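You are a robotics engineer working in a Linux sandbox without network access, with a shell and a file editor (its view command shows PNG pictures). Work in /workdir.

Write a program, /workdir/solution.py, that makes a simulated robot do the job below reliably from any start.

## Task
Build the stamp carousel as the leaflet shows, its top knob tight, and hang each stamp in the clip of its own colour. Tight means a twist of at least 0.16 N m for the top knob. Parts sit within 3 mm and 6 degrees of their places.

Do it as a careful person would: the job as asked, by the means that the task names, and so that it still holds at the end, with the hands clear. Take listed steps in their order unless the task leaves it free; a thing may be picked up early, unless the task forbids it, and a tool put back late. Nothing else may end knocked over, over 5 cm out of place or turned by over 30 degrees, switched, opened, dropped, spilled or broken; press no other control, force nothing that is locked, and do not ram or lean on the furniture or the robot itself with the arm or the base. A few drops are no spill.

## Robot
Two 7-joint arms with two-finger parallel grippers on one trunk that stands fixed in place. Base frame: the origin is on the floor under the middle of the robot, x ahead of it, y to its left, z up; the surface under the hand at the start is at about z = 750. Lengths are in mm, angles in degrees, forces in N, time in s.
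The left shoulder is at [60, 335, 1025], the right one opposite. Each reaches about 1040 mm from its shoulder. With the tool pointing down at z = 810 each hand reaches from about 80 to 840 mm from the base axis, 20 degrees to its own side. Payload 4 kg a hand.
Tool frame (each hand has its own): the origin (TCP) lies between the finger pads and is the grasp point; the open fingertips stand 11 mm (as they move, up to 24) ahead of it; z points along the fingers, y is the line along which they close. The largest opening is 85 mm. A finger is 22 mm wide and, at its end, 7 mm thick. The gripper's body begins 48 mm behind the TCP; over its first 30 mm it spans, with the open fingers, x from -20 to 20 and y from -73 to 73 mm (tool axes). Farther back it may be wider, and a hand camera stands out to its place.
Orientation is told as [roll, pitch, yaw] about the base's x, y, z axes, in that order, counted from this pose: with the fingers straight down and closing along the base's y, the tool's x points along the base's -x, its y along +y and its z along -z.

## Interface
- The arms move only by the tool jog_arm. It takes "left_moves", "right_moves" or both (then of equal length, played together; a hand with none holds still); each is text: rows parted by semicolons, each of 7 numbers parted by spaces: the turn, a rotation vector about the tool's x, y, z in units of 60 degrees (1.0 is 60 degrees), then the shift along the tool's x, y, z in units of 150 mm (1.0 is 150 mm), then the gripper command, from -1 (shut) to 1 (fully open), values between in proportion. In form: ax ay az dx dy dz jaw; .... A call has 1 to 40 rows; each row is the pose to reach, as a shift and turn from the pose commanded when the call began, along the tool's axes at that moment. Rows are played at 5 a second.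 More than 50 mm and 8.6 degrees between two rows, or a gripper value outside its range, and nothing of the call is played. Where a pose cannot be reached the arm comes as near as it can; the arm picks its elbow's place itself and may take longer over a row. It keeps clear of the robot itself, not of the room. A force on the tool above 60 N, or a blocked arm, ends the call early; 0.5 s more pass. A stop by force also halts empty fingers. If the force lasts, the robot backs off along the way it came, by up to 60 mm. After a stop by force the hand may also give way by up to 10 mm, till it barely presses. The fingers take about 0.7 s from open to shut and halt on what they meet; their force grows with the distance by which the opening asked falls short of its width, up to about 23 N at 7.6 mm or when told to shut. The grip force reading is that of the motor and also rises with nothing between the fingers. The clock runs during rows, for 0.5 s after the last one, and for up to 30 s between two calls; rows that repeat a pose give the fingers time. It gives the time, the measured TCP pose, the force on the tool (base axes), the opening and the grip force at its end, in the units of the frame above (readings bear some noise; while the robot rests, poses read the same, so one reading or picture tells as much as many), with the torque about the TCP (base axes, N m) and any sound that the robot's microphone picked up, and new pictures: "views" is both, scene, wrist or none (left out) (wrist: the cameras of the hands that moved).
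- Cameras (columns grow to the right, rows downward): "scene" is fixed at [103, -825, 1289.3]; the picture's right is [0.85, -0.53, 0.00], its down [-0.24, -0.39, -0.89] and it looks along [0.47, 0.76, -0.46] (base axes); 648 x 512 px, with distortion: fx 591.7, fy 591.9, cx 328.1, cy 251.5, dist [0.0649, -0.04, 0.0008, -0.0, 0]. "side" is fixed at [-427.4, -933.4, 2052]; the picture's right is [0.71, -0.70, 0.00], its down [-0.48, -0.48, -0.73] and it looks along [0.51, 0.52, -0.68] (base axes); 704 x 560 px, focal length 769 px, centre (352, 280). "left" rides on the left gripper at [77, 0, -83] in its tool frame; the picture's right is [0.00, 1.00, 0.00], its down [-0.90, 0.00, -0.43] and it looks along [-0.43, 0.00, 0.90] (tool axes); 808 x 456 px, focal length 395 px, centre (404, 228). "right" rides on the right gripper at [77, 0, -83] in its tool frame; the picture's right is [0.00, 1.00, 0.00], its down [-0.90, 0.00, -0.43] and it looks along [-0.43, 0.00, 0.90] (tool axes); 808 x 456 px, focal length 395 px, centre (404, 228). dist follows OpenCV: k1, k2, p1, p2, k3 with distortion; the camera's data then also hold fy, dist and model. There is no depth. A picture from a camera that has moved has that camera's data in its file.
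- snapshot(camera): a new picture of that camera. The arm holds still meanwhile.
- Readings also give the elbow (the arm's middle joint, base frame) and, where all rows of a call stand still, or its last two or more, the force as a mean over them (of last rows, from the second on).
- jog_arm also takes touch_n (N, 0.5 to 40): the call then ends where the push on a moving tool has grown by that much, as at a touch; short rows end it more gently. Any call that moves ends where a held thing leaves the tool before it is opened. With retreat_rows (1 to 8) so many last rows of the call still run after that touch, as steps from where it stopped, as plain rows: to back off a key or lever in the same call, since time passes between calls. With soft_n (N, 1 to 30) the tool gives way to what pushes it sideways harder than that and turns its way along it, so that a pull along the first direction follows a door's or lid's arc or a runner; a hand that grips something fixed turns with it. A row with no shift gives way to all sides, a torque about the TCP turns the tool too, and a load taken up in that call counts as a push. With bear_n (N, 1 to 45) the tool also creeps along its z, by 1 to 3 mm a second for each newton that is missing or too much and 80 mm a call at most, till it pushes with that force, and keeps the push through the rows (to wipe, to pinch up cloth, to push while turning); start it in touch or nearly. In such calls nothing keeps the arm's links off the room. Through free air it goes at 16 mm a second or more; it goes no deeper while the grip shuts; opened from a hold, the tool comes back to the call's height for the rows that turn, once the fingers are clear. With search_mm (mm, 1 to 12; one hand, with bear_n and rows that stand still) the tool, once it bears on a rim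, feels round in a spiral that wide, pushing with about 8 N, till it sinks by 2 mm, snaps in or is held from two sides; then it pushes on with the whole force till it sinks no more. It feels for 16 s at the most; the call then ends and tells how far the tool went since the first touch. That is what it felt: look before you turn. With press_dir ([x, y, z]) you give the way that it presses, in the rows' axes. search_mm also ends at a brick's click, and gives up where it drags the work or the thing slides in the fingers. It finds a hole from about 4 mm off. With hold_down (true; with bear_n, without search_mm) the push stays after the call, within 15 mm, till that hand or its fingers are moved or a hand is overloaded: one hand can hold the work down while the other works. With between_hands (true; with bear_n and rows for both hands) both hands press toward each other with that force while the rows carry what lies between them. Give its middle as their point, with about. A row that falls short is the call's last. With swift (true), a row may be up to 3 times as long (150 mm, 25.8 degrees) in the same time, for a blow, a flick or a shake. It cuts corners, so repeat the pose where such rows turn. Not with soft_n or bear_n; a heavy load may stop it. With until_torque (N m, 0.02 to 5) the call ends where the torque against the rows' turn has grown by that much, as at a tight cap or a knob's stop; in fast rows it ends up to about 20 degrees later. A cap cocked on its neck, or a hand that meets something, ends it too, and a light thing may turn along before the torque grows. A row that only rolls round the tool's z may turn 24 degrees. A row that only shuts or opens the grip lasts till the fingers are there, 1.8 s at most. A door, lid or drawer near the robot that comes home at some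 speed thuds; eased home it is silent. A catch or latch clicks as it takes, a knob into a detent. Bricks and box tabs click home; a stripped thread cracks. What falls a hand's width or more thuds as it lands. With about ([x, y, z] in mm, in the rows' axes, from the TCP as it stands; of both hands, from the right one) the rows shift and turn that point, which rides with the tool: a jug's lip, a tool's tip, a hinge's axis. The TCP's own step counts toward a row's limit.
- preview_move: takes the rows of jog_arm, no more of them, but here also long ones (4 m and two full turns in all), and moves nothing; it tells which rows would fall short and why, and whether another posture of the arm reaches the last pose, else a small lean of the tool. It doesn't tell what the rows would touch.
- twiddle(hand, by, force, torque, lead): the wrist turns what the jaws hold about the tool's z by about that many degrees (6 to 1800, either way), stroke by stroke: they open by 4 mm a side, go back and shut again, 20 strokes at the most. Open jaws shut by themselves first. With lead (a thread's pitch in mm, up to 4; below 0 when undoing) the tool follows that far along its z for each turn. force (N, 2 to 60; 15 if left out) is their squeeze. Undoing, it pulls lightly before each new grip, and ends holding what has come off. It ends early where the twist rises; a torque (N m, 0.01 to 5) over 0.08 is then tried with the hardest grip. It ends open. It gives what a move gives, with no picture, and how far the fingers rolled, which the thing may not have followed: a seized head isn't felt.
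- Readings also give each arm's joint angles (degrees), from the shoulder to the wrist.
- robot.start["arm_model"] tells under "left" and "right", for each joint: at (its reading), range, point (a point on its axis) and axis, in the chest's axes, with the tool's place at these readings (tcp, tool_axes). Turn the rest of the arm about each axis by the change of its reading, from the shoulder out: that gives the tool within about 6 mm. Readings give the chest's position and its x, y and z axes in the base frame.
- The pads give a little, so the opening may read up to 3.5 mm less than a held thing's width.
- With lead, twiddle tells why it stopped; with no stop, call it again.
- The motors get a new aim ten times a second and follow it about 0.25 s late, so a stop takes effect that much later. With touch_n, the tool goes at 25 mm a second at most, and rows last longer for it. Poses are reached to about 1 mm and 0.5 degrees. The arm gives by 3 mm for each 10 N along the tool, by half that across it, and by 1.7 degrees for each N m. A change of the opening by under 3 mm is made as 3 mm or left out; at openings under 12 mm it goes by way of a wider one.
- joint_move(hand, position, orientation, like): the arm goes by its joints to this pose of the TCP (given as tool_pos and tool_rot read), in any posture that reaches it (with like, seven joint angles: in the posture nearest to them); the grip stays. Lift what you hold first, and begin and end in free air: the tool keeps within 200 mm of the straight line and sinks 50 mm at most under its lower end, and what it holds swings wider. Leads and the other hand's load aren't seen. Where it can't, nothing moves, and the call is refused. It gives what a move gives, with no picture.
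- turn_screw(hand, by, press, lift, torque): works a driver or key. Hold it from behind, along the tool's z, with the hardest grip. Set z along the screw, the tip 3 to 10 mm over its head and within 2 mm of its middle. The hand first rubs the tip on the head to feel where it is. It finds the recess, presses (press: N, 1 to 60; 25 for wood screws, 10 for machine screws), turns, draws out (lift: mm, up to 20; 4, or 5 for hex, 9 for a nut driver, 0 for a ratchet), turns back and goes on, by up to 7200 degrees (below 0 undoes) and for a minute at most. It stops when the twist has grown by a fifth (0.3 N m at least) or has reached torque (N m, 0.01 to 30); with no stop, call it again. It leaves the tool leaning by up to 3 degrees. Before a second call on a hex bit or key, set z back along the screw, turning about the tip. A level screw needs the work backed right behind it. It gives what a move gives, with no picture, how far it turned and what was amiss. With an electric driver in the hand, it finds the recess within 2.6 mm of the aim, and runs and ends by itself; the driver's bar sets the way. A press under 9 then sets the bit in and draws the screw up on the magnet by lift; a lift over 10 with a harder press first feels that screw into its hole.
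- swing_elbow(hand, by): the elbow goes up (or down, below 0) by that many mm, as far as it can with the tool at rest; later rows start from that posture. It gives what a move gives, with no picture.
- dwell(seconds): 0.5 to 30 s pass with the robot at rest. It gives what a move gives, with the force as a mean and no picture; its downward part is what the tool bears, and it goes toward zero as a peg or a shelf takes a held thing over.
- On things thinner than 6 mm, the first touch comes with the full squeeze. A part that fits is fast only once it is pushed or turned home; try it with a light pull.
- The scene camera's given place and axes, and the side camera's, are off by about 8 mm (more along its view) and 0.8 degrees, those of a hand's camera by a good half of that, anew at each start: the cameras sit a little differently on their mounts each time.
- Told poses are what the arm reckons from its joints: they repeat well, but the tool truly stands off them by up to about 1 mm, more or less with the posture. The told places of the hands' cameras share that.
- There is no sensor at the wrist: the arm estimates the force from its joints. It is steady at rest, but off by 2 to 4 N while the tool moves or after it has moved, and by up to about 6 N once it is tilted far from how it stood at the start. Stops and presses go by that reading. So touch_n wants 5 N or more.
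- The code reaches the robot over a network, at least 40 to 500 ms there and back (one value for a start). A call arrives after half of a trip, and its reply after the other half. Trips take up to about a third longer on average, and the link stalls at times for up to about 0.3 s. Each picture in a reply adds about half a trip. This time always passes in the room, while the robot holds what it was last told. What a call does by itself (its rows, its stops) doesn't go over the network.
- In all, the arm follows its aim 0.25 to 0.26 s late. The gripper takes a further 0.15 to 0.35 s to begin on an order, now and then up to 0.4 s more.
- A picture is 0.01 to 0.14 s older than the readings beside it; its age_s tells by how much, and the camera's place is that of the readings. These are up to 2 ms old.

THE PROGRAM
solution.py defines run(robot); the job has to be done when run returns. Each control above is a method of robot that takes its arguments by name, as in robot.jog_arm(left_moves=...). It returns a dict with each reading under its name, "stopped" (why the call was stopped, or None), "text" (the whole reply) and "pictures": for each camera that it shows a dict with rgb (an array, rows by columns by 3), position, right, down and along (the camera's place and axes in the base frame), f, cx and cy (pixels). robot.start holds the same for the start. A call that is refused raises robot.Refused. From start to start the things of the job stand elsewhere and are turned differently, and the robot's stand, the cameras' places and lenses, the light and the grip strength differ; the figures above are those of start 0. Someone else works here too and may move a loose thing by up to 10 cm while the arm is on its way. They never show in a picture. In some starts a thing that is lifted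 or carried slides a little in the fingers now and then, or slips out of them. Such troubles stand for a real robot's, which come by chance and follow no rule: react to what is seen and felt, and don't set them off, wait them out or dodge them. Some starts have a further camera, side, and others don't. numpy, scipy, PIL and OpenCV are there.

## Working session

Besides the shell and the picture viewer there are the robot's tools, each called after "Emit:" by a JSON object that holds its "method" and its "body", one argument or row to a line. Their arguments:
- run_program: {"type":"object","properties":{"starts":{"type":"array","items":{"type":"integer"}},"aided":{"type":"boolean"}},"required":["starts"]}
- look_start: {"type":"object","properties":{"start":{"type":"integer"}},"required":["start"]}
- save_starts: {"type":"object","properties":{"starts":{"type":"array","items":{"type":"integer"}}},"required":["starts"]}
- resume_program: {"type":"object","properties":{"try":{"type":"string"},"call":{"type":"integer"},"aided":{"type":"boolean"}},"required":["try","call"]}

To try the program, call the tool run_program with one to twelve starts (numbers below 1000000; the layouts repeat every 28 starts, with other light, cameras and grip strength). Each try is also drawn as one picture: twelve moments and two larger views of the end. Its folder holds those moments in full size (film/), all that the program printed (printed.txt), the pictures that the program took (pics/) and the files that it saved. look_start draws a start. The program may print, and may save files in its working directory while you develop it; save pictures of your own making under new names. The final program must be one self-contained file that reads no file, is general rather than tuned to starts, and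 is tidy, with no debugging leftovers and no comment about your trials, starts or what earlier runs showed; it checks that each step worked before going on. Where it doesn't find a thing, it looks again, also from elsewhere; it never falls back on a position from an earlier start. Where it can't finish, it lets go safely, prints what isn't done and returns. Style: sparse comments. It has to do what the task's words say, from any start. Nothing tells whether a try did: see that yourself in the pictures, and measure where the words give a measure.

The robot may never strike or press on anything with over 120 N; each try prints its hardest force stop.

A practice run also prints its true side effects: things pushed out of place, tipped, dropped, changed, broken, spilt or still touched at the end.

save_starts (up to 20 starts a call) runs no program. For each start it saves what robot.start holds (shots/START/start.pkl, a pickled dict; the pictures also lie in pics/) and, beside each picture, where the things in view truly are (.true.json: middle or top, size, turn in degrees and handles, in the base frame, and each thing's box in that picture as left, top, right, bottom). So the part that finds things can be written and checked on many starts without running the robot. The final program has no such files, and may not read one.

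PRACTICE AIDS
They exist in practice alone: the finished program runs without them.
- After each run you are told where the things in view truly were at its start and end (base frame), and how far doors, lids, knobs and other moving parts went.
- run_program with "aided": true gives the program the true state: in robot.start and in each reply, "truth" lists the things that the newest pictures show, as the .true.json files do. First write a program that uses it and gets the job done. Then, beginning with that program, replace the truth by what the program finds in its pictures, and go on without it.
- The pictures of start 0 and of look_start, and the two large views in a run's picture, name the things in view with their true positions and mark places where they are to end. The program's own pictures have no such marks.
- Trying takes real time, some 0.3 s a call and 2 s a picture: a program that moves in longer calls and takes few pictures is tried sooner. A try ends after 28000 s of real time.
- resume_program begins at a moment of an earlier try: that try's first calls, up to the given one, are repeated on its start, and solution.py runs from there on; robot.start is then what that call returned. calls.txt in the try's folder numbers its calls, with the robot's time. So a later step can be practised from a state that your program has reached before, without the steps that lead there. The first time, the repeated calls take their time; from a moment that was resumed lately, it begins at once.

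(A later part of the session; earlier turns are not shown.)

```bash
cd /workdir; cat src/d_view.py src/e_find.py
```

```text
LENS = Pose((77, 0, -82.7), Rotation.from_euler("xyz", [-25.48, 0, 90], degrees=True).as_matrix())

CORNERS = grid((-1, 1), (-1, 1), (-1, 1))
# Hue and its spread, least and most saturation, least and most brightness against the table's grey.
PAINTS = {
    "red": (1, 7, 0.42, 2, 0.35, 9), "yellow": (45, 5, 0.56, 2, 0.35, 9), "green": (131, 14, 0.3, 2, 0.25, 9),
    "blue": (224, 10, 0.34, 2, 0.3, 9), "pink": (337, 9, 0.24, 0.7, 0.5, 9), "orange": (23, 5, 0.55, 2, 0.7, 9),
    "teal": (179, 12, 0.32, 2, 0.35, 9), "purple": (270, 13, 0.28, 2, 0.35, 9), "brass": (40, 7, 0.55, 2, 0.2, 9),
    "wood": (29, 8, 0.2, 0.66, 0.2, 9), "black": (0, 999, -1, 0.3, -1, 0.7), "table": (0, 999, -1, 0.1, 0.45, 1.6),
    "cloth": (50, 30, 0.06, 0.22, 1.0, 9),
}


def like_paint(hsv, name, shade=1.0):
    hue, saturation, value = np.moveaxis(hsv, -1, 0)
    tone, spread, pale, deep, dark, bright = PAINTS[name]
    like = np.exp(-0.5 * (wrap(hue - tone) / spread) ** 2)
    for inside in (saturation - pale, deep - saturation, 0.4 * (value / shade - dark), 0.4 * (bright - value)):
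        like *= np.clip(inside / 0.1 + 0.5, 0, 1)
    return like


class Camera:
    """How a hand's camera truly sits on its mount, and its colour cast."""

    def __init__(self):
        self.error, self.grey = np.zeros(6), np.full(3, 120, np.float32)


class View:
    def __init__(self, picture, camera, opening):
        u, _, vt = np.linalg.svd(np.array([picture["right"], picture["down"], picture["along"]]).T)
        self.told = Pose(picture["position"], u @ vt)
        self.tool = self.told @ LENS.inverse()
        self.camera, self.opening, self.rgb = camera, opening, np.asarray(picture["rgb"])
        self.focal, self.middle = picture["f"], np.array([picture["cx"], picture["cy"]]) - 0.5
        self.size = np.array(self.rgb.shape[1::-1])
        self.image = cv2.GaussianBlur(self.rgb.astype(np.float32), (0, 0), 0.6)
        self.maps = {}
        self.remount()

    def remount(self):
        self.eye = self.told @ Pose().nudged(self.camera.error)
        self.free = np.ones(self.rgb.shape[:2], np.uint8)
        for centre, half in list(zip(*hand_boxes(self.opening)))[:8]:
            corners = self.pixels(self.tool(centre + (half + 0.8) * CORNERS))
            cv2.fillConvexPoly(self.free, cv2.convexHull(np.rint(corners).astype(np.int32)), 0)

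    def pixels(self, points):
        q = self.eye.local(points)
        return q[..., :2] / np.maximum(q[..., 2:], 1) * self.focal + self.middle

    def shows(self, points):
        """Which points lie in the picture and not behind the fingers."""
        uv = self.pixels(points)
        inside = ((uv > 3) & (uv < self.size - 4)).all(-1)
        seen = inside & (self.pick(self.free, uv) > 0)
        near = inside & ~seen & (self.tool.local(points)[..., 2] < 30)
        if near.any():
            eye = self.tool.local(self.eye.p)
            ray = 1 / (self.tool.local(points[near]) - eye + 1e-6)[:, None]
            centre, half = (b[:8] for b in hand_boxes(self.opening))
            a, b = (centre - half - 0.6 - eye) * ray, (centre + half + 0.6 - eye) * ray
            enter, leave = np.minimum(a, b).max(-1), np.maximum(a, b).min(-1)
            seen[near] = ~((enter < leave) & (enter > 0) & (enter < 1)).any(1)
        return seen

    def pick(self, image, uv):
        u, v = np.moveaxis(np.clip(np.rint(uv), 0, self.size - 1).astype(int), -1, 0)
        return image[v, u]

    def normals(self, points, tangents):
        uv = self.pixels(points)
        return uv, unit(self.pixels(points + tangents * 0.5) - uv)[:, ::-1] * [1, -1]

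    def edges(self, points, tangents, reach):
        """For each model edge point: the picture's edge nearby, its normal and its strength."""
        uv, normal = self.normals(points, tangents)
        k = np.arange(-reach - 2, reach + 3)
        side = normal[:, None, None, ::-1] * [-1, 1] * np.array([[-1], [0], [1.0]])
        at = (uv[:, None, None] + normal[:, None, None] * k[:, None, None] + side).astype(np.float32)
        line = cv2.remap(self.image, at.reshape(len(uv), -1, 2), None, cv2.INTER_LINEAR, borderMode=cv2.BORDER_REPLICATE)
        line = line.reshape(len(uv), len(k), 3, 3).mean(2)
        step = line[:, 2:] - line[:, :-2]
        step += 0.7 * (step - step.mean(-1, keepdims=True))
        step = np.linalg.norm(step, axis=-1) / (line.mean((1, 2))[:, None] + 25)
        a, b, c, k = step[:, :-2], step[:, 1:-1], step[:, 2:], k[2:-2]
        merit = np.where((b >= a) & (b > c), np.sqrt(b) * np.exp(-0.5 * (k / (0.8 * reach)) ** 2), 0)
        rows, j = np.arange(len(uv)), merit.argmax(1)
        a, b, c = a[rows, j], b[rows, j], c[rows, j]
        off = np.clip(k[j] + (a - c) / np.minimum(2 * (a - 2 * b + c), -1e-6), -reach - 1, reach + 1)
        return uv + normal * off[:, None], normal, np.clip((b - 0.05) / 0.25, 0, 1) * (merit[rows, j] > 0)

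    def contrast(self, uv, normal):
        """Strength, 0 to 1, of edges with that normal at or next to those pixels."""
        if "edges" not in self.maps:
            light = cv2.GaussianBlur(self.image.mean(-1), (0, 0), 2) + 25
            image = self.image + 0.7 * (self.image - self.image.mean(-1, keepdims=True))
            gx, gy = (cv2.Sobel(image, -1, *d, scale=0.25) for d in ((1, 0), (0, 1)))
            xx, xy, yy = (np.einsum("ijk,ijk->ij", a, b) / light ** 2 for a, b in ((gx, gx), (gx, gy), (gy, gy)))
            ways = [toward(22.5 * k)[:2].tolist() for k in range(8)]
            steps = [np.sqrt(np.maximum(c * c * xx + 2 * c * s * xy + s * s * yy, 0)) for c, s in ways]
            maps = [np.clip((steps[k] - 1.3 * steps[k - 4] - 0.04) * 1000, 0, 255).astype(np.uint8) for k in range(8)]
            self.maps["edges"] = np.dstack([m // 2 + cv2.dilate(m, np.ones((3, 3))) // 2 for m in maps])
        way = np.rint(np.arctan2(normal[:, 1], normal[:, 0]) * 8 / math.pi).astype(int) % 8
        u, v = np.moveaxis(np.clip(np.rint(uv), 0, self.size - 1).astype(int), -1, 0)
        return self.maps["edges"][v, u, way] / np.float32(255)

    def paint(self, name):
        """How like that paint each pixel is, 0 to 255."""
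        if name not in self.maps:
            self.maps[name] = (like_paint(self.hsv(self.image), name) * 255).astype(np.uint8)
        return self.maps[name]

    def hsv(self, rgb):
        return cv2.cvtColor(rgb / self.camera.grey, cv2.COLOR_RGB2HSV)

    def colours(self, points):
        return self.hsv(self.pick(self.image, self.pixels(points))[None])[0]


class Part:
    def __init__(self, name, shape, colours=(), pose=None, label=0.0):
        self.name, self.shape, self.colours, self.pose = name, shape, colours, pose
        self.mounted, self.label = False, label

    @property
    def centre(self):
        return self.pose(self.shape.centre)

    def cloud(self):
        return self.pose(self.shape.cloud)

    def at(self, pose):
        return Part(self.name, self.shape, self.colours, pose, self.label)


def unhidden(points, view, others):
    seen = view.shows(points)
    for other in others:
        if seen.any():
            seen[seen] = ~other.shape.hides(other.pose.local(points[seen]), other.pose.local(view.eye.p))
    return seen


def in_front(part, view, others):
    """The other parts that may cover this one in the view."""
    ray = unit(part.centre - view.eye.p)
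    return [other for other in others if other is not part and other.name != part.name
            and np.linalg.norm(cross(other.centre - view.eye.p, ray)) < other.shape.radius + part.shape.radius]


def outline(part, view, others=()):
    """Edge points in the part's frame, their directions and weights, and the share of the outline in view."""
    eye = part.pose.local(view.eye.p)
    i, weight = part.shape.outline(eye)
    edges = np.c_[part.shape.points[i], part.shape.tangents[i], weight]
    if part.label > 1 and unit(eye)[1] < -0.2:
        edges = np.vstack([edges, LABEL[~part.shape.hides(LABEL[:, :3], eye)]])
    seen = edges[unhidden(part.pose(edges[:, :3]), view, in_front(part, view, others))]
    return seen[:, :3], seen[:, 3:6], seen[:, 6], seen[:, 6].sum() / edges[:, 6].sum()


def pad_edges(opening):
    tip, inner, outer = fingertip(opening) - 0.7, opening / 2 - 0.25, opening / 2 + 7.6
    ends = np.array([[(9.5, inner, tip), (9.5, outer, tip)], [(9.5, outer, tip), (9.8, outer + 0.1, tip - 7.4)],
                     [(9.5, inner, tip), (-9.5, inner, tip)], [(-9.5, inner, tip), (-11.1, inner + 0.5, tip - 36.8)]])
    a, b = np.vstack([ends, ends * [1, -1, 1]]).transpose(1, 0, 2)
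    t = np.linspace(0.12, 0.88, 12)[:, None, None]
    return (a + (b - a) * t).reshape(-1, 3), np.tile(unit(b - a), (12, 1))


class Prior:
    """What is known of a part's pose: spreads in mm and degrees along some axes, about one of its points."""

    def __init__(self, part, spread, axes=np.eye(3), pivot=None):
        self.part, self.pose = part, part.pose
        self.pivot = part.shape.centre if pivot is None else pivot
        self.weight = np.kron(np.eye(2), axes.T) / np.array(spread, float)[:, None]

    def error(self):
        now = self.part.pose
        return self.weight @ np.r_[now(self.pivot) - self.pose(self.pivot), turn_of(now.R @ self.pose.R.T)]

    def move(self, x):
        R = turn(x[3:]) @ self.part.pose.R
        self.part.pose = Pose(self.part.pose(self.pivot) + x[:3] - R @ self.pivot, R)


def fit(priors, views, reaches=(4, 3, 2), others=(), calibrate=False):
    """Moves the parts, and if asked the cameras' mounts, till their outlines lie on the pictures' edges."""
    cameras = list({view.camera: 0 for view in views}) if calibrate else []
    size = 6 * (len(priors) + len(cameras))
    mount_weight = np.diag([1 / 5.0] * 3 + [1 / 0.4] * 3)
    for reach in reaches:
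        matches = []
        for view in views:
            for k, prior in enumerate(priors):
                part = prior.part
                if (abs(view.pixels(part.centre) - view.middle) < view.size / 2 + 3 * part.shape.radius).all():
                    points, tangents, weight, _ = outline(part, view, others)
                    if len(points) > 5:
                        uv, normal, strength = view.edges(part.pose(points), tangents @ part.pose.R.T, reach)
                        matches.append((view, k, points, uv, normal, weight * strength ** 2))
            if calibrate and view.opening > 80:
                points, tangents = pad_edges(view.opening)
                uv, normal, strength = view.edges(view.tool(points), tangents @ view.tool.R.T, reach)
                matches.append((view, None, view.tool(points), uv, normal, 0.3 * strength ** 2))
        for _ in range(4):
            H, g = np.zeros((size, size)), np.zeros(size)
            for view, k, points, uv, normal, weight in matches:
                X = points if k is None else priors[k].part.pose(points)
                q = view.eye.local(X)
                miss = ((view.pixels(X) - uv) * normal).sum(1)
                slope = np.c_[normal, -(normal * q[:, :2]).sum(1) / q[:, 2]] * view.focal / q[:, 2:]
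                J = np.zeros((len(X), size))
                if k is not None:
                    push, lever = slope @ view.eye.R.T, X - priors[k].part.pose(priors[k].pivot)
                    J[:, 6 * k:6 * k + 6] = np.c_[push, np.radians(cross(lever, push))]
                if calibrate:
                    c = 6 * (len(priors) + cameras.index(view.camera))
                    J[:, c:c + 6] = -np.c_[slope, np.radians(cross(q, slope))]
                weight = weight / (1 + (miss / (0.3 * reach)) ** 2)
                H += J.T @ (J * weight[:, None])
                g += J.T @ (miss * weight)
            known = [(p.weight, p.error()) for p in priors] + [(mount_weight, mount_weight @ c.error) for c in cameras]
            for k, (W, error) in enumerate(known):
                H[6 * k:6 * k + 6, 6 * k:6 * k + 6] += W.T @ W
                g[6 * k:6 * k + 6] += W.T @ error
            step = -np.linalg.solve(H, g).reshape(-1, 6)
            for prior, x in zip(priors, step):
                prior.move(x)
            for camera, x in zip(cameras, step[len(priors):]):
                camera.error = camera.error + x
            for view in views if calibrate else ():
                view.remount()


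def calibrate_on_pads(views):
    """The open fingers tell where the camera sits on the hand."""
    first, steps = views[0], np.arange(-18, 18.1, 1.2)
    points, tangents = pad_edges(first.opening)
    points, shifts = first.tool(points), grid(steps, steps, steps)
    normal = first.normals(points, tangents @ first.tool.R.T)[1]
    uv = first.pixels(points - (shifts @ first.eye.R.T)[:, None])
    score = sum(view.contrast(uv, normal).mean(1) for view in views)
    first.camera.error = first.camera.error + np.r_[shifts[score.argmax()], 0, 0, 0]
    for view in views:
        view.remount()
    fit([], views, (5, 3, 2), calibrate=True)


class Plan:
    """Pictures laid flat on a level plane over the table, 2 mm a cell."""

    corner, cell, cells = np.array([100.0, -720.0]), 2.0, (390, 700)

    def __init__(self, views):
        self.views = views

    def layers(self, images, height):
        ends = np.float32([[0, 0], [9, 0], [9, 9], [0, 9]])
        for view, image in zip(self.views, images):
            below = (view.eye.p[:2] - self.corner) / self.cell + ends
            pixels = view.eye.local(np.c_[self.corner + self.cell * below, np.full(4, height)])
            frame = np.array([[view.focal, 0, view.middle[0]], [0, view.focal, view.middle[1]], [0, 0, 1]])
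            H = np.linalg.lstsq(np.c_[below[:, ::-1], np.ones(4)], pixels @ frame.T, rcond=None)[0].T
            flat, seen = (cv2.warpPerspective(m, H, self.cells[::-1], flags=cv2.INTER_LINEAR | cv2.WARP_INVERSE_MAP)
                          for m in (image, view.free))
            depth = np.add.outer(H[2, 1] * np.arange(self.cells[0]), H[2, 0] * np.arange(self.cells[1])) + H[2, 2]
            yield flat.astype(np.float32), (seen * (depth > 40) * np.clip((620 - depth) / 250, 0, 1)).astype(np.float32)

    def vote(self, layers):
        total, count = 0, 0.35
        for flat, seen in layers:
            total, count = total + flat * seen, count + seen
        return total / count

    def paint(self, name, height):
        return self.vote(self.layers([view.paint(name) for view in self.views], height)) / 255

    def brightness(self, height):
        return self.layers([view.image[..., 1] for view in self.views], height)

    def dark_spots(self, height, radius, ring):
        """High where a dark disc has a brighter ring all round it."""
        n = round(ring / self.cell)
        kernel = (abs(np.hypot(*np.mgrid[-n:n + 1, -n:n + 1]) - ring / self.cell) < 0.5).astype(np.uint8)
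        layers = []
        for flat, seen in self.brightness(height):
            middle = cv2.GaussianBlur(flat, (0, 0), radius / self.cell / 2)
            like = np.clip(1 - (middle + 8) / (cv2.erode(flat, kernel) + 8), 0, 0.6)
            layers.append((like, cv2.erode(seen, kernel)))
< truncated lines 296-301 >
...self, points):
        cell = np.clip(np.rint((points[..., :2] - self.corner) / self.cell), 0, np.array(self.cells) - 1).astype(int)
        return cell[..., 0], cell[..., 1]

    def places(self):
        return self.corner + self.cell * np.moveaxis(np.indices(self.cells), 0, -1)

    def peaks(self, stack, count, apart, least):
        """The best cells of a stack of maps: value, layer and place."""
        stack, places, found = np.array(stack), self.places(), []
        best, layer = stack.max(0), stack.argmax(0)
        for _ in range(count):
            i = np.unravel_index(best.argmax(), best.shape)
            if best[i] < least:
                break
            found.append((best[i], layer[i], places[i]))
            best[np.linalg.norm(places - places[i], axis=-1) < apart] = -9
        return found


def balance_colours(views):
    spots = grid(np.arange(300, 640, 6.0), np.arange(-420, 420, 6.0), [TABLE])
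    colours = np.vstack([view.pick(view.image, view.pixels(spots[view.shows(spots)])) for view in views]) + 1
    tint, grey = colours / colours.mean(1, keepdims=True), np.ones(3)
    for spread in (0.16, 0.08, 0.04):
        plain = (abs(tint - grey).max(1) < spread) & (colours.mean(1) > 50)
        grey = np.median(tint[plain], 0)
    views[0].camera.grey = (grey * np.median(colours[plain])).astype(np.float32)
    for view in views:
        view.maps = {key: m for key, m in view.maps.items() if key == "edges"}


def best_views(point, views, count):
    seen = [view for view in views if view.shows(point + 12 * CORNERS).mean() > 0.6]
    return sorted(seen, key=lambda view: np.linalg.norm(view.eye.p - point))[:count]


def paint_groups(part):
    names = {str(k): colour for k, colour in enumerate(part.colours)} | {"wood": "wood", "black": "black"}
    groups = [(colour, np.flatnonzero(part.shape.paints == key)) for key, colour in names.items()]
    return [(colour, i) for colour, i in groups if len(i)]


def likeness(part, view, others=()):
    """How well the view bears out the part's pose, 0 to 1, and how much of the part it can see."""
    points, tangents, weight, share = outline(part, view, others)
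    if share < 0.1:
        return 0.0, 0.0
    points = part.pose(points)
    uv, normal, strength = view.edges(points, tangents @ part.pose.R.T, 3)
    miss = ((view.pixels(points) - uv) * normal).sum(1) / max(1, 200 / view.eye.local(part.centre)[2])
    scores = [np.average(np.sqrt(strength) * np.exp(-0.5 * miss ** 2), weights=weight)]
    shape, eye, tints = part.shape, part.pose.local(view.eye.p), []
    for colour, i in paint_groups(part):
        i = i[(shape.normals[i] * unit(eye - shape.skin[i])).sum(1) > 0.3]
        i = i[::len(i) // 60 + 1]
        points = part.pose(shape.skin[i])
        points = points[unhidden(points, view, [part] + in_front(part, view, others))]
        if len(points) > 3:
            tints.append((like_paint(view.colours(points), colour, 0.35).mean(), 0.3 if colour == "wood" else 1))
    if tints:
        scores.append(np.average([t for t, _ in tints], weights=[w for _, w in tints]))
    return float(np.prod(scores) ** (1 / len(scores))), share


def agreement(part, views, others=()):
    score, share = np.array([likeness(part, view, others) for view in views] + [(0, 0.1)]).T
    return score @ share / share.sum()


def rough_scores(part, places, turns, views, edges):
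    """Quick scores of many poses at once, by colours or by edges."""
    shape, total = part.shape, 0
    for view in views:
        eye = np.einsum("nij,ni->nj", turns, view.eye.p - places)
        ray = unit(eye - shape.centre)

        def placed(points):
            return places[:, None] + points @ turns.transpose(0, 2, 1)

        if edges:
            i = np.random.default_rng(0).permutation(len(shape.points))[:700]
            a, b = ray @ shape.face1[i].T, ray @ shape.face2[i].T
            pose, j = np.nonzero(np.where(shape.sharp[i], np.maximum(a, b) > 0, abs(a + b) < 0.25))
            R, i = turns[pose], i[j]
            points = places[pose] + np.einsum("nij,nj->ni", R, shape.points[i])
            uv, normal = view.normals(points, np.einsum("nij,nj->ni", R, shape.tangents[i]))
            like = view.contrast(uv, normal) * view.pick(view.free, uv)
            total += np.bincount(pose, like * shape.length[i], len(places)) / np.bincount(pose, shape.length[i], len(places))
        groups = paint_groups(part)
        for colour, i in groups:
            i = np.random.default_rng(0).permutation(i)[:120 // len(groups)]
            facing = np.clip(ray @ shape.normals[i].T, 0.01, 0.5)
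            like = view.pick(view.paint(colour), view.pixels(placed(shape.skin[i]))) / 255
            total += (like * facing).sum(1) / facing.sum(1) / len(groups)
    return total


def lowest(shape, turns):
    return (turns[:, 2] @ shape.cloud[::3].T).min(1)


def search(part, anchor, spots, turns, views, others, tries=3):
    """Tries the part with its anchor at each spot and in each turn. Gives the best score and pose."""
    flat = (turns[:, 2, 2] > 0.9999).all() or (abs(turns[:, 2, 2]) < 1e-4).all()
    low = np.tile(lowest(part.shape, turns), len(spots))
    places = (spots[:, None] - turns @ anchor).reshape(-1, 3)
    turns = np.tile(turns, (len(spots), 1, 1))
    keep = np.flatnonzero(abs(places[:, 2] + low - TABLE - 5) < 11)
    if len(keep) > 700 and part.colours:
        keep = keep[np.argsort(-rough_scores(part, places[keep], turns[keep], views[:3], False))[:700]]
    if len(keep):
        keep = keep[np.argsort(-rough_scores(part, places[keep], turns[keep], views[:4], True))]
    tried, results = [], [(0.0, None)]
    for k in keep:
        trial = part.at(Pose(places[k], turns[k]))
        if all(difference(trial, pose) > 4 for pose in tried):
            tried.append(trial.pose)
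            tilt = 0.1 if flat else 10
            fit([Prior(trial, [5, 5, 4, tilt, tilt, 10])], views, (5, 4, 3, 2), others)
            height = trial.cloud()[:, 2].min() - TABLE
            score = agreement(trial, views, others) - 0.03 * max(0, -2 - height)
            results.append((score + 0.04 * (flat and min(abs(height), abs(height - BOARD)) < 2), trial.pose))
            if len(tried) == tries:
                break
    return max(results, key=lambda result: result[0])


def difference(part, pose):
    """How far the part's surface stands out of its shape at another pose."""
    return part.shape.gap(pose.local(part.pose(part.shape.cloud[::9]))).max()


def attitudes(leans, spins, step=12):
    """Turns whose axis leans by those angles, all round, with each of the spins about it."""
    turns = []
    for angle in leans:
        ways = max(1, round(360 * math.sin(math.radians(angle)) / step))
        turns += [turn(angle * toward(360 * k / ways)) @ yawed(spin + 360 * k / ways) for k in range(ways) for spin in spins]
    return np.array(turns)


def around(place, heights, reach=3.0):
    return np.r_[place, 0] + grid((-reach, 0, reach), (-reach, 0, reach), heights)


def stamp_guesses(part, plan):
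    shape = part.shape
    anchor = UP * (shape.head + shape.height) / 2
    half = 180 if shape is LARGE_STAMP else 90
    standing = [attitudes((0,), range(0, half, 6)), attitudes((10, 18), range(0, half, 12), 7)]
    lying = [attitudes((76, 88, 100), range(0, half, 45), 8), attitudes((32, 46, 60, 112, 180), range(0, half, 30), 14)]
    filled = [cv2.morphologyEx(view.paint(part.colours[0]), cv2.MORPH_CLOSE, disc(9)) for view in plan.views]
    peaks = []
    for heights, families in ((np.array([12, 20, 28]), lying), (anchor[2] + np.array([0, 4, 8]), standing)):
        heights = heights + TABLE
        votes = [plan.blur(plan.vote(plan.layers(filled, height)) / 255, 7) for height in heights]
        peaks += [(vote, heights[k], place, families) for vote, k, place in plan.peaks(votes, 3, 20, 0.2)]
    for _, height, place, families in sorted(peaks, key=lambda peak: -peak[0]):
        yield anchor, around(place, height + np.array([-3, 2]), 2.5), families


def disc(radius):
    return cv2.getStructuringElement(cv2.MORPH_ELLIPSE, (2 * radius + 1,) * 2)


def knob_guesses(part, plan):
    heights = TABLE + np.array([8, 15, 22, 30])
    votes = [plan.blur(plan.paint("brass", height), 7) for height in heights]
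    families = [attitudes((0,), (0,)), attitudes((55, 70, 85), (0,), 15), attitudes((15, 165, 180), (0,), 15)]
    for _, k, place in plan.peaks(votes, 4, 30, 0.25):
        yield KNOB.centre, around(place, TABLE + np.array([14.5, 18.5, 22.5])), families


def wheel_guesses(part, plan):
    clips = [np.minimum(plan.blur(plan.paint(colour, TABLE + 12), 7), 0.2) for colour in part.colours]
    headings, votes = np.arange(0, 360, 8), []
    for angle in headings:
        shifts = [np.rint(-part.shape.reach * toward(angle + 90 * k)[:2] / plan.cell).astype(int) for k in range(4)]
        votes.append(sum(np.roll(clip, shift, (0, 1)) for clip, shift in zip(clips, shifts)))
    for _, k, place in plan.peaks(votes, 2, 30, 0.25):
        level = attitudes((0,), headings[k] + np.arange(-8, 9, 4))
        tilted = np.vstack([turn(7 * toward(a)) @ level for a in range(0, 360, 45)])
        steps = np.arange(-7.5, 8, 2.5)
        yield np.zeros(3), np.r_[place, TABLE] + grid(steps, steps, (0, BOARD)), [level, tilted]


def sleeve_guesses(part, plan):
    heights = TABLE + SLEEVE + np.array([0, BOARD])
    for _, k, place in plan.peaks([plan.dark_spots(height, 3, 6.6) for height in heights], 4, 15, 0.15):
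        yield UP * SLEEVE, around(place, heights[k:k + 1], 1.2), [attitudes((0,), (0,)), attitudes((10,), (0,))]
    # A lying sleeve shows a bright streak between darker flanks.
    u, v = np.mgrid[-14:15, -14:15] * plan.cell
    headings, streaks = np.arange(0, 180, 10), []
    layers = list(plan.brightness(TABLE + 17))
    covered = plan.vote((1, seen) for _, seen in layers)
    light = np.log(plan.vote(layers) / (covered + 1e-3) + 40)
    steel = (1 - plan.blur(plan.paint("wood", TABLE + 17), 3)) * cv2.erode(covered, disc(8))
    steel *= np.clip(1 - 3 * plan.blur(plan.paint("cloth", TABLE + 17), 15), 0, 1)
    for angle in headings:
        c, s, _ = toward(angle)
        strips = [np.exp(-0.5 * ((v * c - u * s - off) / 2) ** 2) * (abs(u * c + v * s) < 22) for off in (-8, 0, 8)]
        left, middle, right = (cv2.filter2D(light, -1, strip / strip.sum()) for strip in strips)
        streaks.append((middle - np.maximum(left, right)) * steel)
    for _, k, place in plan.peaks(streaks, 6, 25, 0.06):
        spots = np.r_[place, TABLE] + grid(np.arange(-7.5, 8, 1.5), np.arange(-4.5, 5, 1.5), [8.7]) @ yawed(headings[k]).T
        for rise, slopes in (0, (90,)), (BOARD, (90,)), (BOARD / 2, (80, 100)):
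            turns = [yawed(headings[k] + a) @ turn([0, slope, 0]) for a in range(-6, 7, 3) for slope in slopes]
            yield TUBE.centre, spots + rise * UP, [np.array(turns)]


def find_foot(views):
    plan = Plan(views)
    layers = []
    for flat, seen in plan.brightness(TABLE + 9):
        def mean(inner, outer):
            r = np.hypot(*np.mgrid[-38:39, -38:39]) * plan.cell
            kernel = np.float32((r >= inner) & (r < outer))
            share = cv2.filter2D(seen, -1, kernel / kernel.sum())
            return cv2.filter2D(np.log(flat + 10) * seen, -1, kernel / kernel.sum()) / (share + 1e-3), share
        (middle, a), (ring, b) = mean(40, 58), mean(62, 74)
        layers.append((ring - middle, a * b * (np.minimum(a, b) > 0.3)))
    results = [(0.0, None)]
    for _, _, place in plan.peaks([plan.vote(layers)], 4, 60, 0.1):
        foot = Part("foot", FOOT, (), Pose([*place, TABLE]))
        fit([Prior(foot, [8, 8, 1, 0.1, 0.1, 0.1])], views, (8, 5, 3, 2))
        results.append((agreement(foot, views), foot.pose))
    return max(results, key=lambda result: result[0])


def find_boards(views):
    plan = Plan(views)
    wood = np.minimum(plan.paint("wood", TABLE + BOARD), 0.6)
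    headings, votes = np.arange(-30, 31, 3), []
    u, v = np.mgrid[-90:91, -90:91] * plan.cell
    for angle in headings:
        c, s, _ = toward(angle)
        kernel = np.float32((abs(u * c + v * s) < 135) & (abs(v * c - u * s) < 105))
        votes.append(cv2.filter2D(wood, -1, kernel / kernel.sum()))
    return [Part("board", PLANK, (), Pose([*place, TABLE], yawed(headings[k])))
            for _, k, place in plan.peaks(votes, 2, 230, 0.3)]


GUESSES = {LARGE_STAMP: stamp_guesses, SMALL_STAMP: stamp_guesses, KNOB: knob_guesses, TUBE: sleeve_guesses,
           LARGE_WHEEL: wheel_guesses, SMALL_WHEEL: wheel_guesses}


def find(part, views, others, enough=0.62):
    """Looks for a loose part in the views. Gives the best score and pose."""
    best = 0.0, None
    for anchor, spots, families in GUESSES[part.shape](part, Plan(views)):
        spot = spots.mean(0)
        near = best_views(spot, views, 5)
        if not near or any(other.shape.gap(other.pose.local(spot)) < 2 for other in others):
            continue
        for turns in families:
            score, pose = search(part, anchor, spots, turns, near, others)
            if score > best[0] and not overlaps(part.at(pose), others):
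                best = score, pose
        if best[0] > enough:
            break
    return best


def overlaps(part, others):
    points = part.cloud()[::3]
    return any((other.shape.gap(other.pose.local(points)) < -1.5).mean() > 0.04
               or np.linalg.norm(other.centre - part.centre) < 12 for other in others
               if np.linalg.norm(other.centre - part.centre) < other.shape.radius + part.shape.radius)


def read_label(stamp, views, others):
    """Turns a large stamp's pose so that its label, pale with dark print, is on the -y side."""
    spots = grid(np.arange(-16, 17, 2.0), [10.2], (7.5, 9.5, 11.5))
    for view in views if stamp.shape is LARGE_STAMP else ():
        ray = stamp.pose.local(view.eye.p)
        face = stamp.pose(spots * (1, np.sign(ray[1]), 1))
        face = face[unhidden(face, view, [stamp] + in_front(stamp, view, others))]
        if len(face) > 25:
            _, saturation, value = view.colours(face).T
            signs = (0.38 - np.median(saturation)) / 0.1, (np.log(value + 0.05).std() - 0.14) / 0.08
            stamp.label -= np.clip(800 * ray[1] / (ray @ ray), -2, 2) ** 3 * np.clip(signs, -1, 1).sum()
    stamp.label = np.clip(stamp.label, -20, 20)
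    if stamp.label < 0:
        stamp.pose, stamp.label = spun(stamp.pose, 180), -stamp.label


LARGE_COLOURS, SMALL_COLOURS = ("red", "yellow", "green", "blue"), ("pink", "orange", "teal", "purple")


def kit():
    return ([Part("large wheel", LARGE_WHEEL, LARGE_COLOURS), Part("small wheel", SMALL_WHEEL, SMALL_COLOURS)]
            + [Part(colour + " stamp", LARGE_STAMP, (colour,)) for colour in LARGE_COLOURS]
            + [Part(colour + " stamp", SMALL_STAMP, (colour,)) for colour in SMALL_COLOURS]
            + [Part("knob", KNOB, ("brass",)), Part("first sleeve", TUBE), Part("second sleeve", TUBE)])
```

```bash
cd /workdir; cat src/f_scene.py
```

```text
CARRY = TABLE + np.array([92, 135, 205, 260])
PITCH, TWIST = 1.0, 0.26


class Scene:
    """What stands on the table, and the room that it leaves for a hand."""

    def __init__(self):
        self.parts, self.boards, self.cloth = [], [], np.zeros((0, 3))
        self.back, self.wall = math.inf, math.inf

    def set_boards(self, boards):
        """The hands stay over the work area: the leaflets lean behind it, and a wall stands at its left."""
        self.boards = boards
        middle = np.mean([board.pose.p for board in boards], 0)
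        self.back, self.wall = middle[0] + 215, middle[1] + 545

    def besides(self, *parts):
        return [part for part in self.parts if part not in parts]

    def fixed_gap(self, points):
        gaps = [points[:, 2] - TABLE, self.wall - points[:, 1]]
        gaps.append(np.maximum((self.back - points[:, 0]) * 0.8 + (points[:, 2] - TABLE) * 0.6, points[:, 2] - TABLE - 275))
        return min(np.min(gaps), *(PLANK.gap(board.pose.local(points)).min() for board in self.boards), 30)

    def hand_room(self, tool, opening, things):
        centre, half = hand_boxes(opening)
        half = half + np.array([0, 0, 2, 3] * 2 + [3] * 7)[:, None]
        room = self.fixed_gap(tool((centre[:, None] + half[:, None] * CORNERS).reshape(-1, 3)))
        clouds = [(tool.local(self.cloth), np.arange(len(centre)))] if tool.p[2] < TABLE + 100 else []
        for thing in things + self.boards:
            near = np.flatnonzero(box_gap(tool.local(thing.centre), centre, half) < thing.shape.radius + room)
            if len(near):
                points = thing.shape.points if thing.shape is PLANK else thing.shape.cloud
                clouds.append(((tool.inverse() @ thing.pose)(points), near))
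        for points, near in clouds:
            for k in near:
                close = points[abs(points[:, 2] - centre[k, 2]) < half[k, 2] + room]
                room = min(room, box_gap(close, centre[k], half[k]).min(initial=room))
        return room

    def part_room(self, part, things):
        points, room = part.pose(part.shape.cloud[::3]), 30
        for thing in things:
            if np.linalg.norm(thing.centre - part.centre) < thing.shape.radius + part.shape.radius + room:
                room = min(room, thing.shape.gap(thing.pose.local(points)).min())
        return room

    def floor(self, place, radius):
        """Height of the level ground within that radius, or None at an edge or off the boards' span."""
        corners = np.vstack([board.pose(CORNERS * (135, 105, 0)) for board in self.boards])[:, :2]
        if cv2.pointPolygonTest(cv2.convexHull(np.float32(corners)), (float(place[0]), float(place[1])), True) < radius / 2:
            return None
        inside = min((abs(board.pose.local(np.r_[place[:2], 0])[:2]) - (135, 105)).max() for board in self.boards)
        return TABLE if inside > radius else TABLE + BOARD if inside < -radius else None


class Grip:
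    """How a part sits in the hand, for a camera heading round its axis and a tilt of the fingers to it."""

    def __init__(self, part, band, spin, tilt):
        height, radius, depth = band
        axes = hand_down(spin, tilt)
        # A part that lies low is taken with the pads' lower corners.
        corner = (depth - 11) * np.clip(2 * (part.pose.R @ axes)[2, 0], -1, 1) * (lean(part.pose.R) > 45)
        self.waist, self.width, self.opening = UP * height, 2 * radius, 2 * radius + 12
        self.pose = Pose(self.waist - axes @ (corner, 0, fingertip(self.width) - depth), axes).inverse()

    def tool(self, pose):
        return pose @ self.pose.inverse()

    def tilt(self):
        return math.degrees(math.atan2(self.pose.R[0, 2], -self.pose.R[2, 2]))


class Route:
    """A checked way in: where the hand hovers, in which posture, and where it ends."""

    def __init__(self, arm, hover, posture, goal, cost):
        self.arm, self.hover, self.posture, self.goal, self.cost = arm, hover, posture, goal, cost


class Arm:
    def __init__(self, robot, name, scene):
        self.robot, self.name, self.scene = robot, name, scene
        self.side = 1 if name == "left" else -1
        start = robot.start
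        self.chain = Chain(start["arm_model"][name], Pose(start["chest position"], np.array(start["chest axes"]).T))
        self.camera, self.held, self.grip, self.parked = Camera(), None, None, False
        self.first = View(start["pictures"][name], self.camera, 85.0)
        self.offsets = [self.first.tool.p - start[f"{name}_tool_pos"]]
        self.note(start)
        self.aim, self.opening = self.tool, 85.0

    def note(self, reply):
        def reading(key):
            return np.array(reply[f"{self.name}_{key}"], float)

        self.joints, self.width, self.force = reading("joint angles"), float(reading("grip_width")), reading("ft_force")
        axes = Rotation.from_euler("xyz", reading("tool_rot"), degrees=True).as_matrix() @ DOWN
        self.told = reading("tool_pos")
        self.tool = Pose(self.told + np.median(self.offsets, 0), axes)

    def settle(self, reply, goal):
        """Takes in a reply. True if the hand got there."""
        self.note(reply)
        miss, give = goal.offset(self.tool), 0.4 * np.linalg.norm(self.force)
        arrived = not reply["stopped"] and np.linalg.norm(miss[:3]) < 3.5 + give and np.linalg.norm(miss[3:]) < 2.5
        pressing = not reply["stopped"] and np.linalg.norm(self.force) > 6
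        self.aim, self.parked = goal if arrived or pressing else self.tool, False
        if self.held and self.width < self.grip.width / 2:
            part = self.let_go()
            raise Mishap(f"the {part.name} slipped out of the fingers")
        return arrived

    def let_go(self):
        part, self.held = self.held, None
        part.pose = self.tool @ self.grip.pose
        return part

    def play(self, poses, **options):
        inverse = self.aim.inverse()
        rows = [[*turn_of((inverse @ pose).R) / 60, *(inverse @ pose).p / 150, self.opening / 42.5 - 1] for pose in poses]
        text = ";".join(" ".join(f"{value:.5f}" for value in row) for row in rows)
        return self.settle(self.robot.jog_arm(**{f"{self.name}_moves": text}, **options), poses[-1])

    def slide(self, *goals, step=40.0, **options):
        """Straight moves through the goals. True if the hand got there."""
        poses = [self.aim]
        for goal in goals:
            poses += poses[-1].path(goal, step)
        return all(self.play(poses[k:k + 18], **options) for k in range(1, len(poses), 18))

    def creep(self, goal, touch):
        """A straight move that ends at a touch. True if the hand got there, or nearly."""
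        return any(self.slide(goal, touch_n=touch) or np.linalg.norm(goal.p - self.tool.p) < 2.2 for _ in range(2))

    def feel(self):
        """Circles with a light push till the held part sinks, and follows it down."""
        self.play([self.aim] * 2, bear_n=8, search_mm=4, press_dir=(-self.aim.R[2]).tolist())
        self.aim = self.tool

    def jaws(self, opening):
        self.opening = opening
        self.play([self.aim] * 2)

    def twiddle(self, angle):
        """Turns the knob. Gives how far the fingers rolled and whether the twist stopped them."""
        reply = self.robot.twiddle(hand=self.name, by=angle, force=15, torque=TWIST, lead=PITCH)
        self.note(reply)
        self.aim, self.opening = self.tool, self.width
        return reply["fingers rolled"], "torque asked" in (reply["stopped"] or "")

    def look(self):
        view = View(self.robot.snapshot(camera=self.name)["pictures"][self.name], self.camera, self.width)
        self.offsets.append(view.tool.p - self.told)
        return view

    def strain(self, q):
        """A cost for a posture; infinite where it will not do."""
        margin, joints = self.chain.margin(q), self.chain.forward(q)[2]
        if margin < 2 or joints[3, 1] > self.scene.wall - 60 or joints[3, 1] * self.side < 40:
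            return math.inf
        return 0.05 * abs(q[2]) + 0.6 * max(0, 14 - margin) + 8 * (q[5] < 0)

    def trace(self, q, poses):
        """The posture after straight moves through the poses, and the worst strain on the way."""
        last, worst = self.chain.forward(q)[0], self.strain(q)
        for goal in poses:
            for pose in last.path(goal, 25):
                q = self.chain.follow(q, pose)
                if q is None or self.chain.margin(q) < 1:
                    return None, math.inf
                worst = max(worst, self.strain(q))
            last = goal
        return q, worst

    def perch(self, pose, height):
        """The pose raised till the hand and its load are at that height, and kept within easy reach."""
        centre, half = hand_boxes(40)
        low = (pose(centre)[:, 2] - half @ abs(pose.R[2])).min()
        if self.held:
            low = min(low, (pose @ self.grip.pose)(self.held.shape.cloud[::7])[:, 2].min())
        pose = pose + UP * max(0, height - low)
        out = pose(self.chain.wrist) - self.chain.shoulder
        farthest = math.sqrt(max(705 ** 2 - out[2] ** 2, 1))
        return pose + unit(out * (1, 1, 0)) * min(0, farthest - across(out))

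    def route(self, poses):
        """The best way to play the poses, from the first on, or None if the arm cannot."""
        postures = [(self.strain(q), q) for q in self.chain.postures(poses[-1], (0, -18, 18, -36, 36, -60, 60))]
        for cost, q in sorted(postures, key=lambda posture: posture[0])[:5]:
            if cost < math.inf:
                q, cost = self.trace(q, poses[-2::-1])
            if cost < math.inf and self.trace(q, [self.perch(poses[0], CARRY[0] + 20)])[1] < math.inf:
                return Route(self, poses[0], q, poses[-1], cost)
        return None

    def room(self, tool):
        room = self.scene.hand_room(tool, self.width, self.scene.parts)
        if self.held:
            load = self.held.at(tool @ self.grip.pose)
            room = min(room, self.scene.part_room(load, self.scene.parts), self.scene.fixed_gap(load.cloud()[::5]))
        return room

    def lifts(self, pose, posture):
        """For each carrying height, a pose that is reached from there by a clear straight move, and its posture."""
        least = min(3, self.room(pose) - 1)
        for height in CARRY:
            perch = self.perch(pose, height)
            q = self.trace(posture, [perch])[0]
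            if q is None or any(self.room(step) < least for step in pose.path(perch, 20)):
                return
            yield perch, q

    def transits(self, route):
        """Ways to the route's hover, the lowest first: up, across by the joints, down."""
        ways = [(*a, *b) for a in self.lifts(self.aim, self.joints) for b in self.lifts(route.hover, route.posture)]
        for up, start, over, end in sorted(ways, key=lambda way: way[0].p[2] + way[2].p[2]):
            steps = np.linspace(start, end, int(abs(end - start).max() / 5) + 2)
            need = 16 if min(up.p[2], over.p[2]) < CARRY[-1] else 0
            if all(self.room(self.chain.forward(q)[0]) > need for q in steps):
                yield up, over, end

    def swing(self, goal, posture):
        angles = Rotation.from_matrix(goal.R @ DOWN).as_euler("xyz", degrees=True)
        try:
            reply = self.robot.joint_move(hand=self.name, position=(goal.p + self.told - self.tool.p).tolist(),
                                          orientation=angles.tolist(), like=posture.tolist())
        except self.robot.Refused:
            return False
        if not self.settle(reply, goal):
            raise Mishap(f"the {self.name} arm was held up")
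        return True

    def cross(self, route):
        for up, over, posture in itertools.islice(self.transits(route), 4):
            if np.linalg.norm(up.p - self.aim.p) > 1 and not self.slide(up):
                raise Mishap(f"the {self.name} hand could not rise")
            if self.swing(over, posture):
                return True
        return False

    def travel(self, route):
        """Goes to above the route's hover, if need be by way of a high place before the shoulder."""
        if self.cross(route):
            return
        for side in (0, -90, 90, 180):
            middle = self.route([Pose(self.chain.shoulder * (1, 0.75, 0) + (370, 0, TABLE + 300), hand_down(side))])
            if middle and self.cross(middle) and self.cross(route):
                return
        raise Mishap(f"the {self.name} hand found no way there")

    def descend(self, route):
        if np.linalg.norm(route.hover.p - self.aim.p) > 1 and not self.slide(route.hover):
            raise Mishap(f"the {self.name} hand could not come down")

    def go(self, route):
        self.travel(route)
        self.descend(route)

    def park(self):
        if not self.parked:
            self.go(self.route([Pose(self.chain.shoulder * (1, 1, 0) + (250, 0, TABLE + 310), hand_down(0))]))
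            self.parked = True
```

```bash
cd /workdir; cat src/g_watch.py
```

```text
STACK = {"first sleeve": FOOT_TOP, "large wheel": FOOT_TOP + SLEEVE, "second sleeve": FOOT_TOP + SLEEVE + HUB,
         "small wheel": FOOT_TOP + 2 * SLEEVE + HUB, "knob": FOOT_TOP + 2 * SLEEVE + 2 * HUB}
BELIEVABLE = 0.5
WIDE_FIT = 8, 5, 3, 2, 2


def is_stamp(part):
    return part.shape in (LARGE_STAMP, SMALL_STAMP)


def is_wheel(part):
    return part.shape in (LARGE_WHEEL, SMALL_WHEEL)


def resting(part, sideways):
    level = lean(part.pose.R) < 2.5
    return Prior(part, [sideways, sideways, 1.0] + [0.2 if level else 2.0] * 2 + [3 * sideways])


class Watch:
    """Finds the parts with the hands' cameras and keeps track of them."""

    def __init__(self, robot):
        self.scene = Scene()
        self.arms = [Arm(robot, name, self.scene) for name in ("left", "right")]
        self.foot = Part("foot", FOOT)
        self.parts = {part.name: part for part in kit()}
        self.given_up, self.dice = [], np.random.default_rng(0)

    def loose(self):
        return [part for part in self.scene.parts if not part.mounted and part is not self.foot]

    def mounted(self):
        return [part for part in self.scene.parts if part.mounted]

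    def missing(self):
        held = [arm.held for arm in self.arms]
        return [part for part in self.parts.values() if part not in self.scene.parts and part not in held]

    def forget(self, parts):
        self.scene.parts = self.scene.besides(*parts)
        for part in parts:
            part.mounted = False

    def wheel_of(self, stamp):
        return self.parts["large wheel" if stamp.shape is LARGE_STAMP else "small wheel"]

    def seat(self, part):
        """Where the part belongs. A stamp's label faces outward; the others keep their turn."""
        if not is_stamp(part):
            return stood_up(part.pose, self.foot.pose.p + UP * STACK[part.name])
        wheel = self.wheel_of(part)
        out = wheel.pose.R @ toward(90 * wheel.colours.index(part.colours[0]))
        return Pose(wheel.pose(5 * UP) + wheel.shape.reach * out - part.shape.seat * UP, yawed(heading(out) + 90))

    def take(self, arm):
        for other in self.arms:
            if other is not arm:
                other.park()
        return arm

    def nearest(self, place):
        return min(self.arms, key=lambda arm: (not arm.held, across(place - arm.chain.shoulder)))

    def view_from(self, arm, place, side):
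        """A picture with the camera high over that place, or as near as the arm gets."""
        place = np.r_[place[:2], TABLE + (290 if arm.held else 232)] - 77 * toward(side)
        place[:2] = np.minimum(place[:2], (self.scene.back, self.scene.wall - 130))
        out = (place - arm.chain.shoulder) * (1, 1, 0)
        place += unit(out) * (np.clip(across(out), 250, 600 if arm.held else 630) - across(out))
        route = arm.route([Pose(place, hand_down(side))])
        if route is None:
            return []
        self.take(arm).go(route)
        if not arm.held and arm.width < 60:
            arm.jaws(85)
        return [arm.look()]

    def circle(self, place):
        """Pictures of a place from three sides."""
        arm, start = self.nearest(place), self.dice.uniform(-25, 25)
        sides = start + np.array([180, -100 * arm.side, 10 * arm.side])
        return [view for side in sides for view in self.view_from(arm, place + 95 * toward(side), side)]

    def tour(self, arm, middle):
        stops = (-290, 250, 180), (-150, 250, 180), (-60, 40, -90), (-60, 210, -90), (130, 250, 0), (-60, 400, 90)
        return [view for x, y, side in stops for view in self.view_from(arm, middle + (x, arm.side * y, 0), arm.side * side)]

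    def survey(self):
        views = {arm: [arm.first] for arm in self.arms}
        score, pose = find_foot([arm.first for arm in self.arms])
        middle = pose.p if score > 0.2 else np.mean([arm.tool.p for arm in self.arms], 0) + (80, -40, 0)
        self.scene.wall = max(middle[1] + 520, 470)
        for shift in (0, -70, 70):
            for arm, own in views.items():
                own += self.tour(arm, middle + (shift, 0, 0))
                calibrate_on_pads(own)
                balance_colours(own)
            everything = sum(views.values(), [])
            score, self.foot.pose = find_foot(everything)
            boards = find_boards(everything)
            if score > 0.3 and len(boards) == 2:
                break
        else:
            raise Trouble("the foot and the two boards were not found")
        priors = [Prior(part, [10, 10, 0.3, 0.05, 0.05, 5]) for part in [self.foot] + boards]
        fit(priors, everything, WIDE_FIT, calibrate=True)
        self.scene.set_boards(boards)
        self.scene.parts = [self.foot]
        self.seek(everything)
        for arm, own in views.items():
            near = [part for part in self.scene.parts if len(best_views(part.centre, own, 3)) > 2]
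            fit([resting(part, 3) for part in near], own, (3, 2, 2), self.scene.parts, calibrate=True)
        self.mark_cloth(Plan(everything))

    def mark_cloth(self, plan):
        places = plan.places()[::5, ::5][plan.blur(plan.paint("cloth", TABLE + 15), 8)[::5, ::5] > 0.4]
        places = places[places[:, 0] < self.scene.back]
        for part in self.scene.parts:
            places = places[np.linalg.norm(places - part.centre[:2], axis=1) > part.shape.radius + 15]
        self.scene.cloth = np.vstack([np.c_[places, np.full(len(places), TABLE + height)] for height in (15, 35)])

    def seek(self, views):
        for part in self.missing():
            score, pose = find(part, views, self.scene.parts)
            if score > BELIEVABLE + 0.06:
                part.pose, part.label = pose, 0.0
                read_label(part, views, self.scene.parts)
                self.scene.parts.append(part)

    def doubted(self, views, parts):
        """The parts that the views show not to be where they were; those just nudged are followed."""
        gone = []
        for part in parts:
            score, share = np.array([likeness(part, view, self.scene.parts) for view in views]).T
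            if share.max() > 0.7 and score @ share / share.sum() < BELIEVABLE:
                trial = part.at(part.pose)
                fit([resting(trial, 2)], views, WIDE_FIT, self.scene.parts)
                if agreement(trial, views, self.scene.parts) < BELIEVABLE - 0.1:
                    gone.append(part)
                else:
                    part.pose = trial.pose
        return gone

    def review(self, views):
        if views:
            self.forget(self.doubted(views, self.loose()))
            self.seek(views)

    def hunt(self):
        """Finds lost parts again: first round their last places, then all over the table."""
        for part in self.missing():
            if part in self.missing() and part.pose is not None:
                self.review(self.circle(part.centre))
        middle = np.mean([board.pose.p for board in self.scene.boards], 0) + (60, 0, 0)
        for arm in self.arms:
            if self.missing():
                self.review(self.tour(arm, middle + self.dice.uniform(-45, 45, 3)))
        self.given_up = self.missing()

    def check_hold(self, arm, view):
        """Measures how the part sits in the fingers. False if it cannot be made out there."""
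        part, waist = arm.held, arm.grip.waist
        part.pose = view.tool @ arm.grip.pose
        read_label(part, [view], [])

        def fitted(swing, shift, play, reaches=WIDE_FIT):
            trial = part.at(part.pose)
            Prior(trial, [1] * 6, pivot=waist).move(np.r_[-shift * UP, swing * view.tool.R[:, 1]])
            fit([Prior(trial, [3, 0.5, play, 0.7, 5, 8], view.tool.R, waist)], [view], reaches)
            return agreement(trial, [view]), trial.pose

        # It is taken to have slid only where that fits clearly better.
        score, pose = fitted(0, 0, 0.15, (3, 2, 2))
        results = [(score + 0.035, pose)]
        for swing, shift in grid((0, 7, -7, 15, -15, 26, -26, 40, -40), (0, 4, -3, 8)):
            if len(results) > 1 and max(score for score, _ in results) > (0.73 if len(results) < 21 else 0.6):
                break
            results.append(fitted(swing, shift, 3))
        score, part.pose = max(results, key=lambda result: result[0])
        arm.grip.pose = view.tool.inverse() @ part.pose
        return score > BELIEVABLE - 0.1

    def carry_along(self, base, before):
        """What hangs on the foot or on a wheel follows it."""
        for part in self.mounted():
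            if base is self.foot:
                part.pose = part.pose + (base.pose.p - before.p)
            elif is_stamp(part) and self.wheel_of(part) is base:
                part.pose = base.pose @ before.inverse() @ part.pose

    def check_wheel(self, wheel, views, others):
        """Measures a mounted wheel's turn and tilt; it spins freely."""
        before, seat = wheel.pose, self.seat(wheel)
        others = [part for part in others if not (part.mounted and is_stamp(part) and self.wheel_of(part) is wheel)]

        def fitted(spin):
            trial = wheel.at(spun(seat, spin))
            fit([Prior(trial, [0.7, 0.7, 0.7, 1.5, 1.5, 8], pivot=np.zeros(3))], views, WIDE_FIT, others)
            return agreement(trial, views, others), trial.pose

        score, pose = fitted(0)
        if score < BELIEVABLE and max(likeness(wheel, view, others)[1] for view in views) > 0.2:
            spins = sorted(range(0, 360, 5), key=lambda spin: -agreement(wheel.at(spun(seat, spin)), views, others))
            score, pose = max([(score + 0.08, pose)] + [fitted(spin) for spin in spins[:3]], key=lambda result: result[0])
        if score > 0.3:
            wheel.pose = pose
            self.carry_along(wheel, before)
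        return score

    def check_carousel(self, views):
        """Measures where the foot and its wheels stand. False if the views do not show them there."""
        others = self.scene.parts + [arm.held for arm in self.arms if arm.held]
        before = self.foot.pose
        fit([Prior(self.foot, [3, 3, 0.7, 0.1, 0.1, 0.1], pivot=np.zeros(3))], views, WIDE_FIT, others)
        self.carry_along(self.foot, before)
        scores = [self.check_wheel(wheel, views, others) for wheel in filter(is_wheel, self.mounted())]
        return agreement(self.foot, views, others) > 0.4 or max(scores, default=0) > BELIEVABLE

    def find_carousel(self):
        for _ in range(3):
            views, before = self.circle(self.foot.pose.p), self.foot.pose
            if views and self.check_carousel(views):
                return views
            score, pose = find_foot(views) if views else (0, None)
            if score > 0.3:
                before, self.foot.pose = self.foot.pose, pose
                self.carry_along(self.foot, before)
                if self.check_carousel(views):
                    return views
        raise Trouble("the carousel is no longer to be found")

    def seen_seated(self, part, views):
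        """True if the views show the part in its place; it then counts as mounted."""
        seat, pivot = self.seat(part), UP * (part.shape.seat if is_stamp(part) else 0)
        if is_stamp(part) and across(part.centre - seat.p) < 10:
            seat = stood_up(part.pose, seat.p)
        trial, others = part.at(seat), self.scene.besides(part)
        if is_wheel(part):
            self.check_wheel(trial, views, others)
        else:
            fit([Prior(trial, [1.5, 1.5, 1.5, 3, 3, 10], pivot=pivot)], views, WIDE_FIT, others)
        off = np.linalg.norm(trial.pose(pivot) - seat(pivot))
        if agreement(trial, views, others) < BELIEVABLE - 0.08 or off > 3 or lean(trial.pose.R) > 6:
            return False
        self.scene.parts = others + [part]
        part.pose, part.mounted = trial.pose, True
        return True
```

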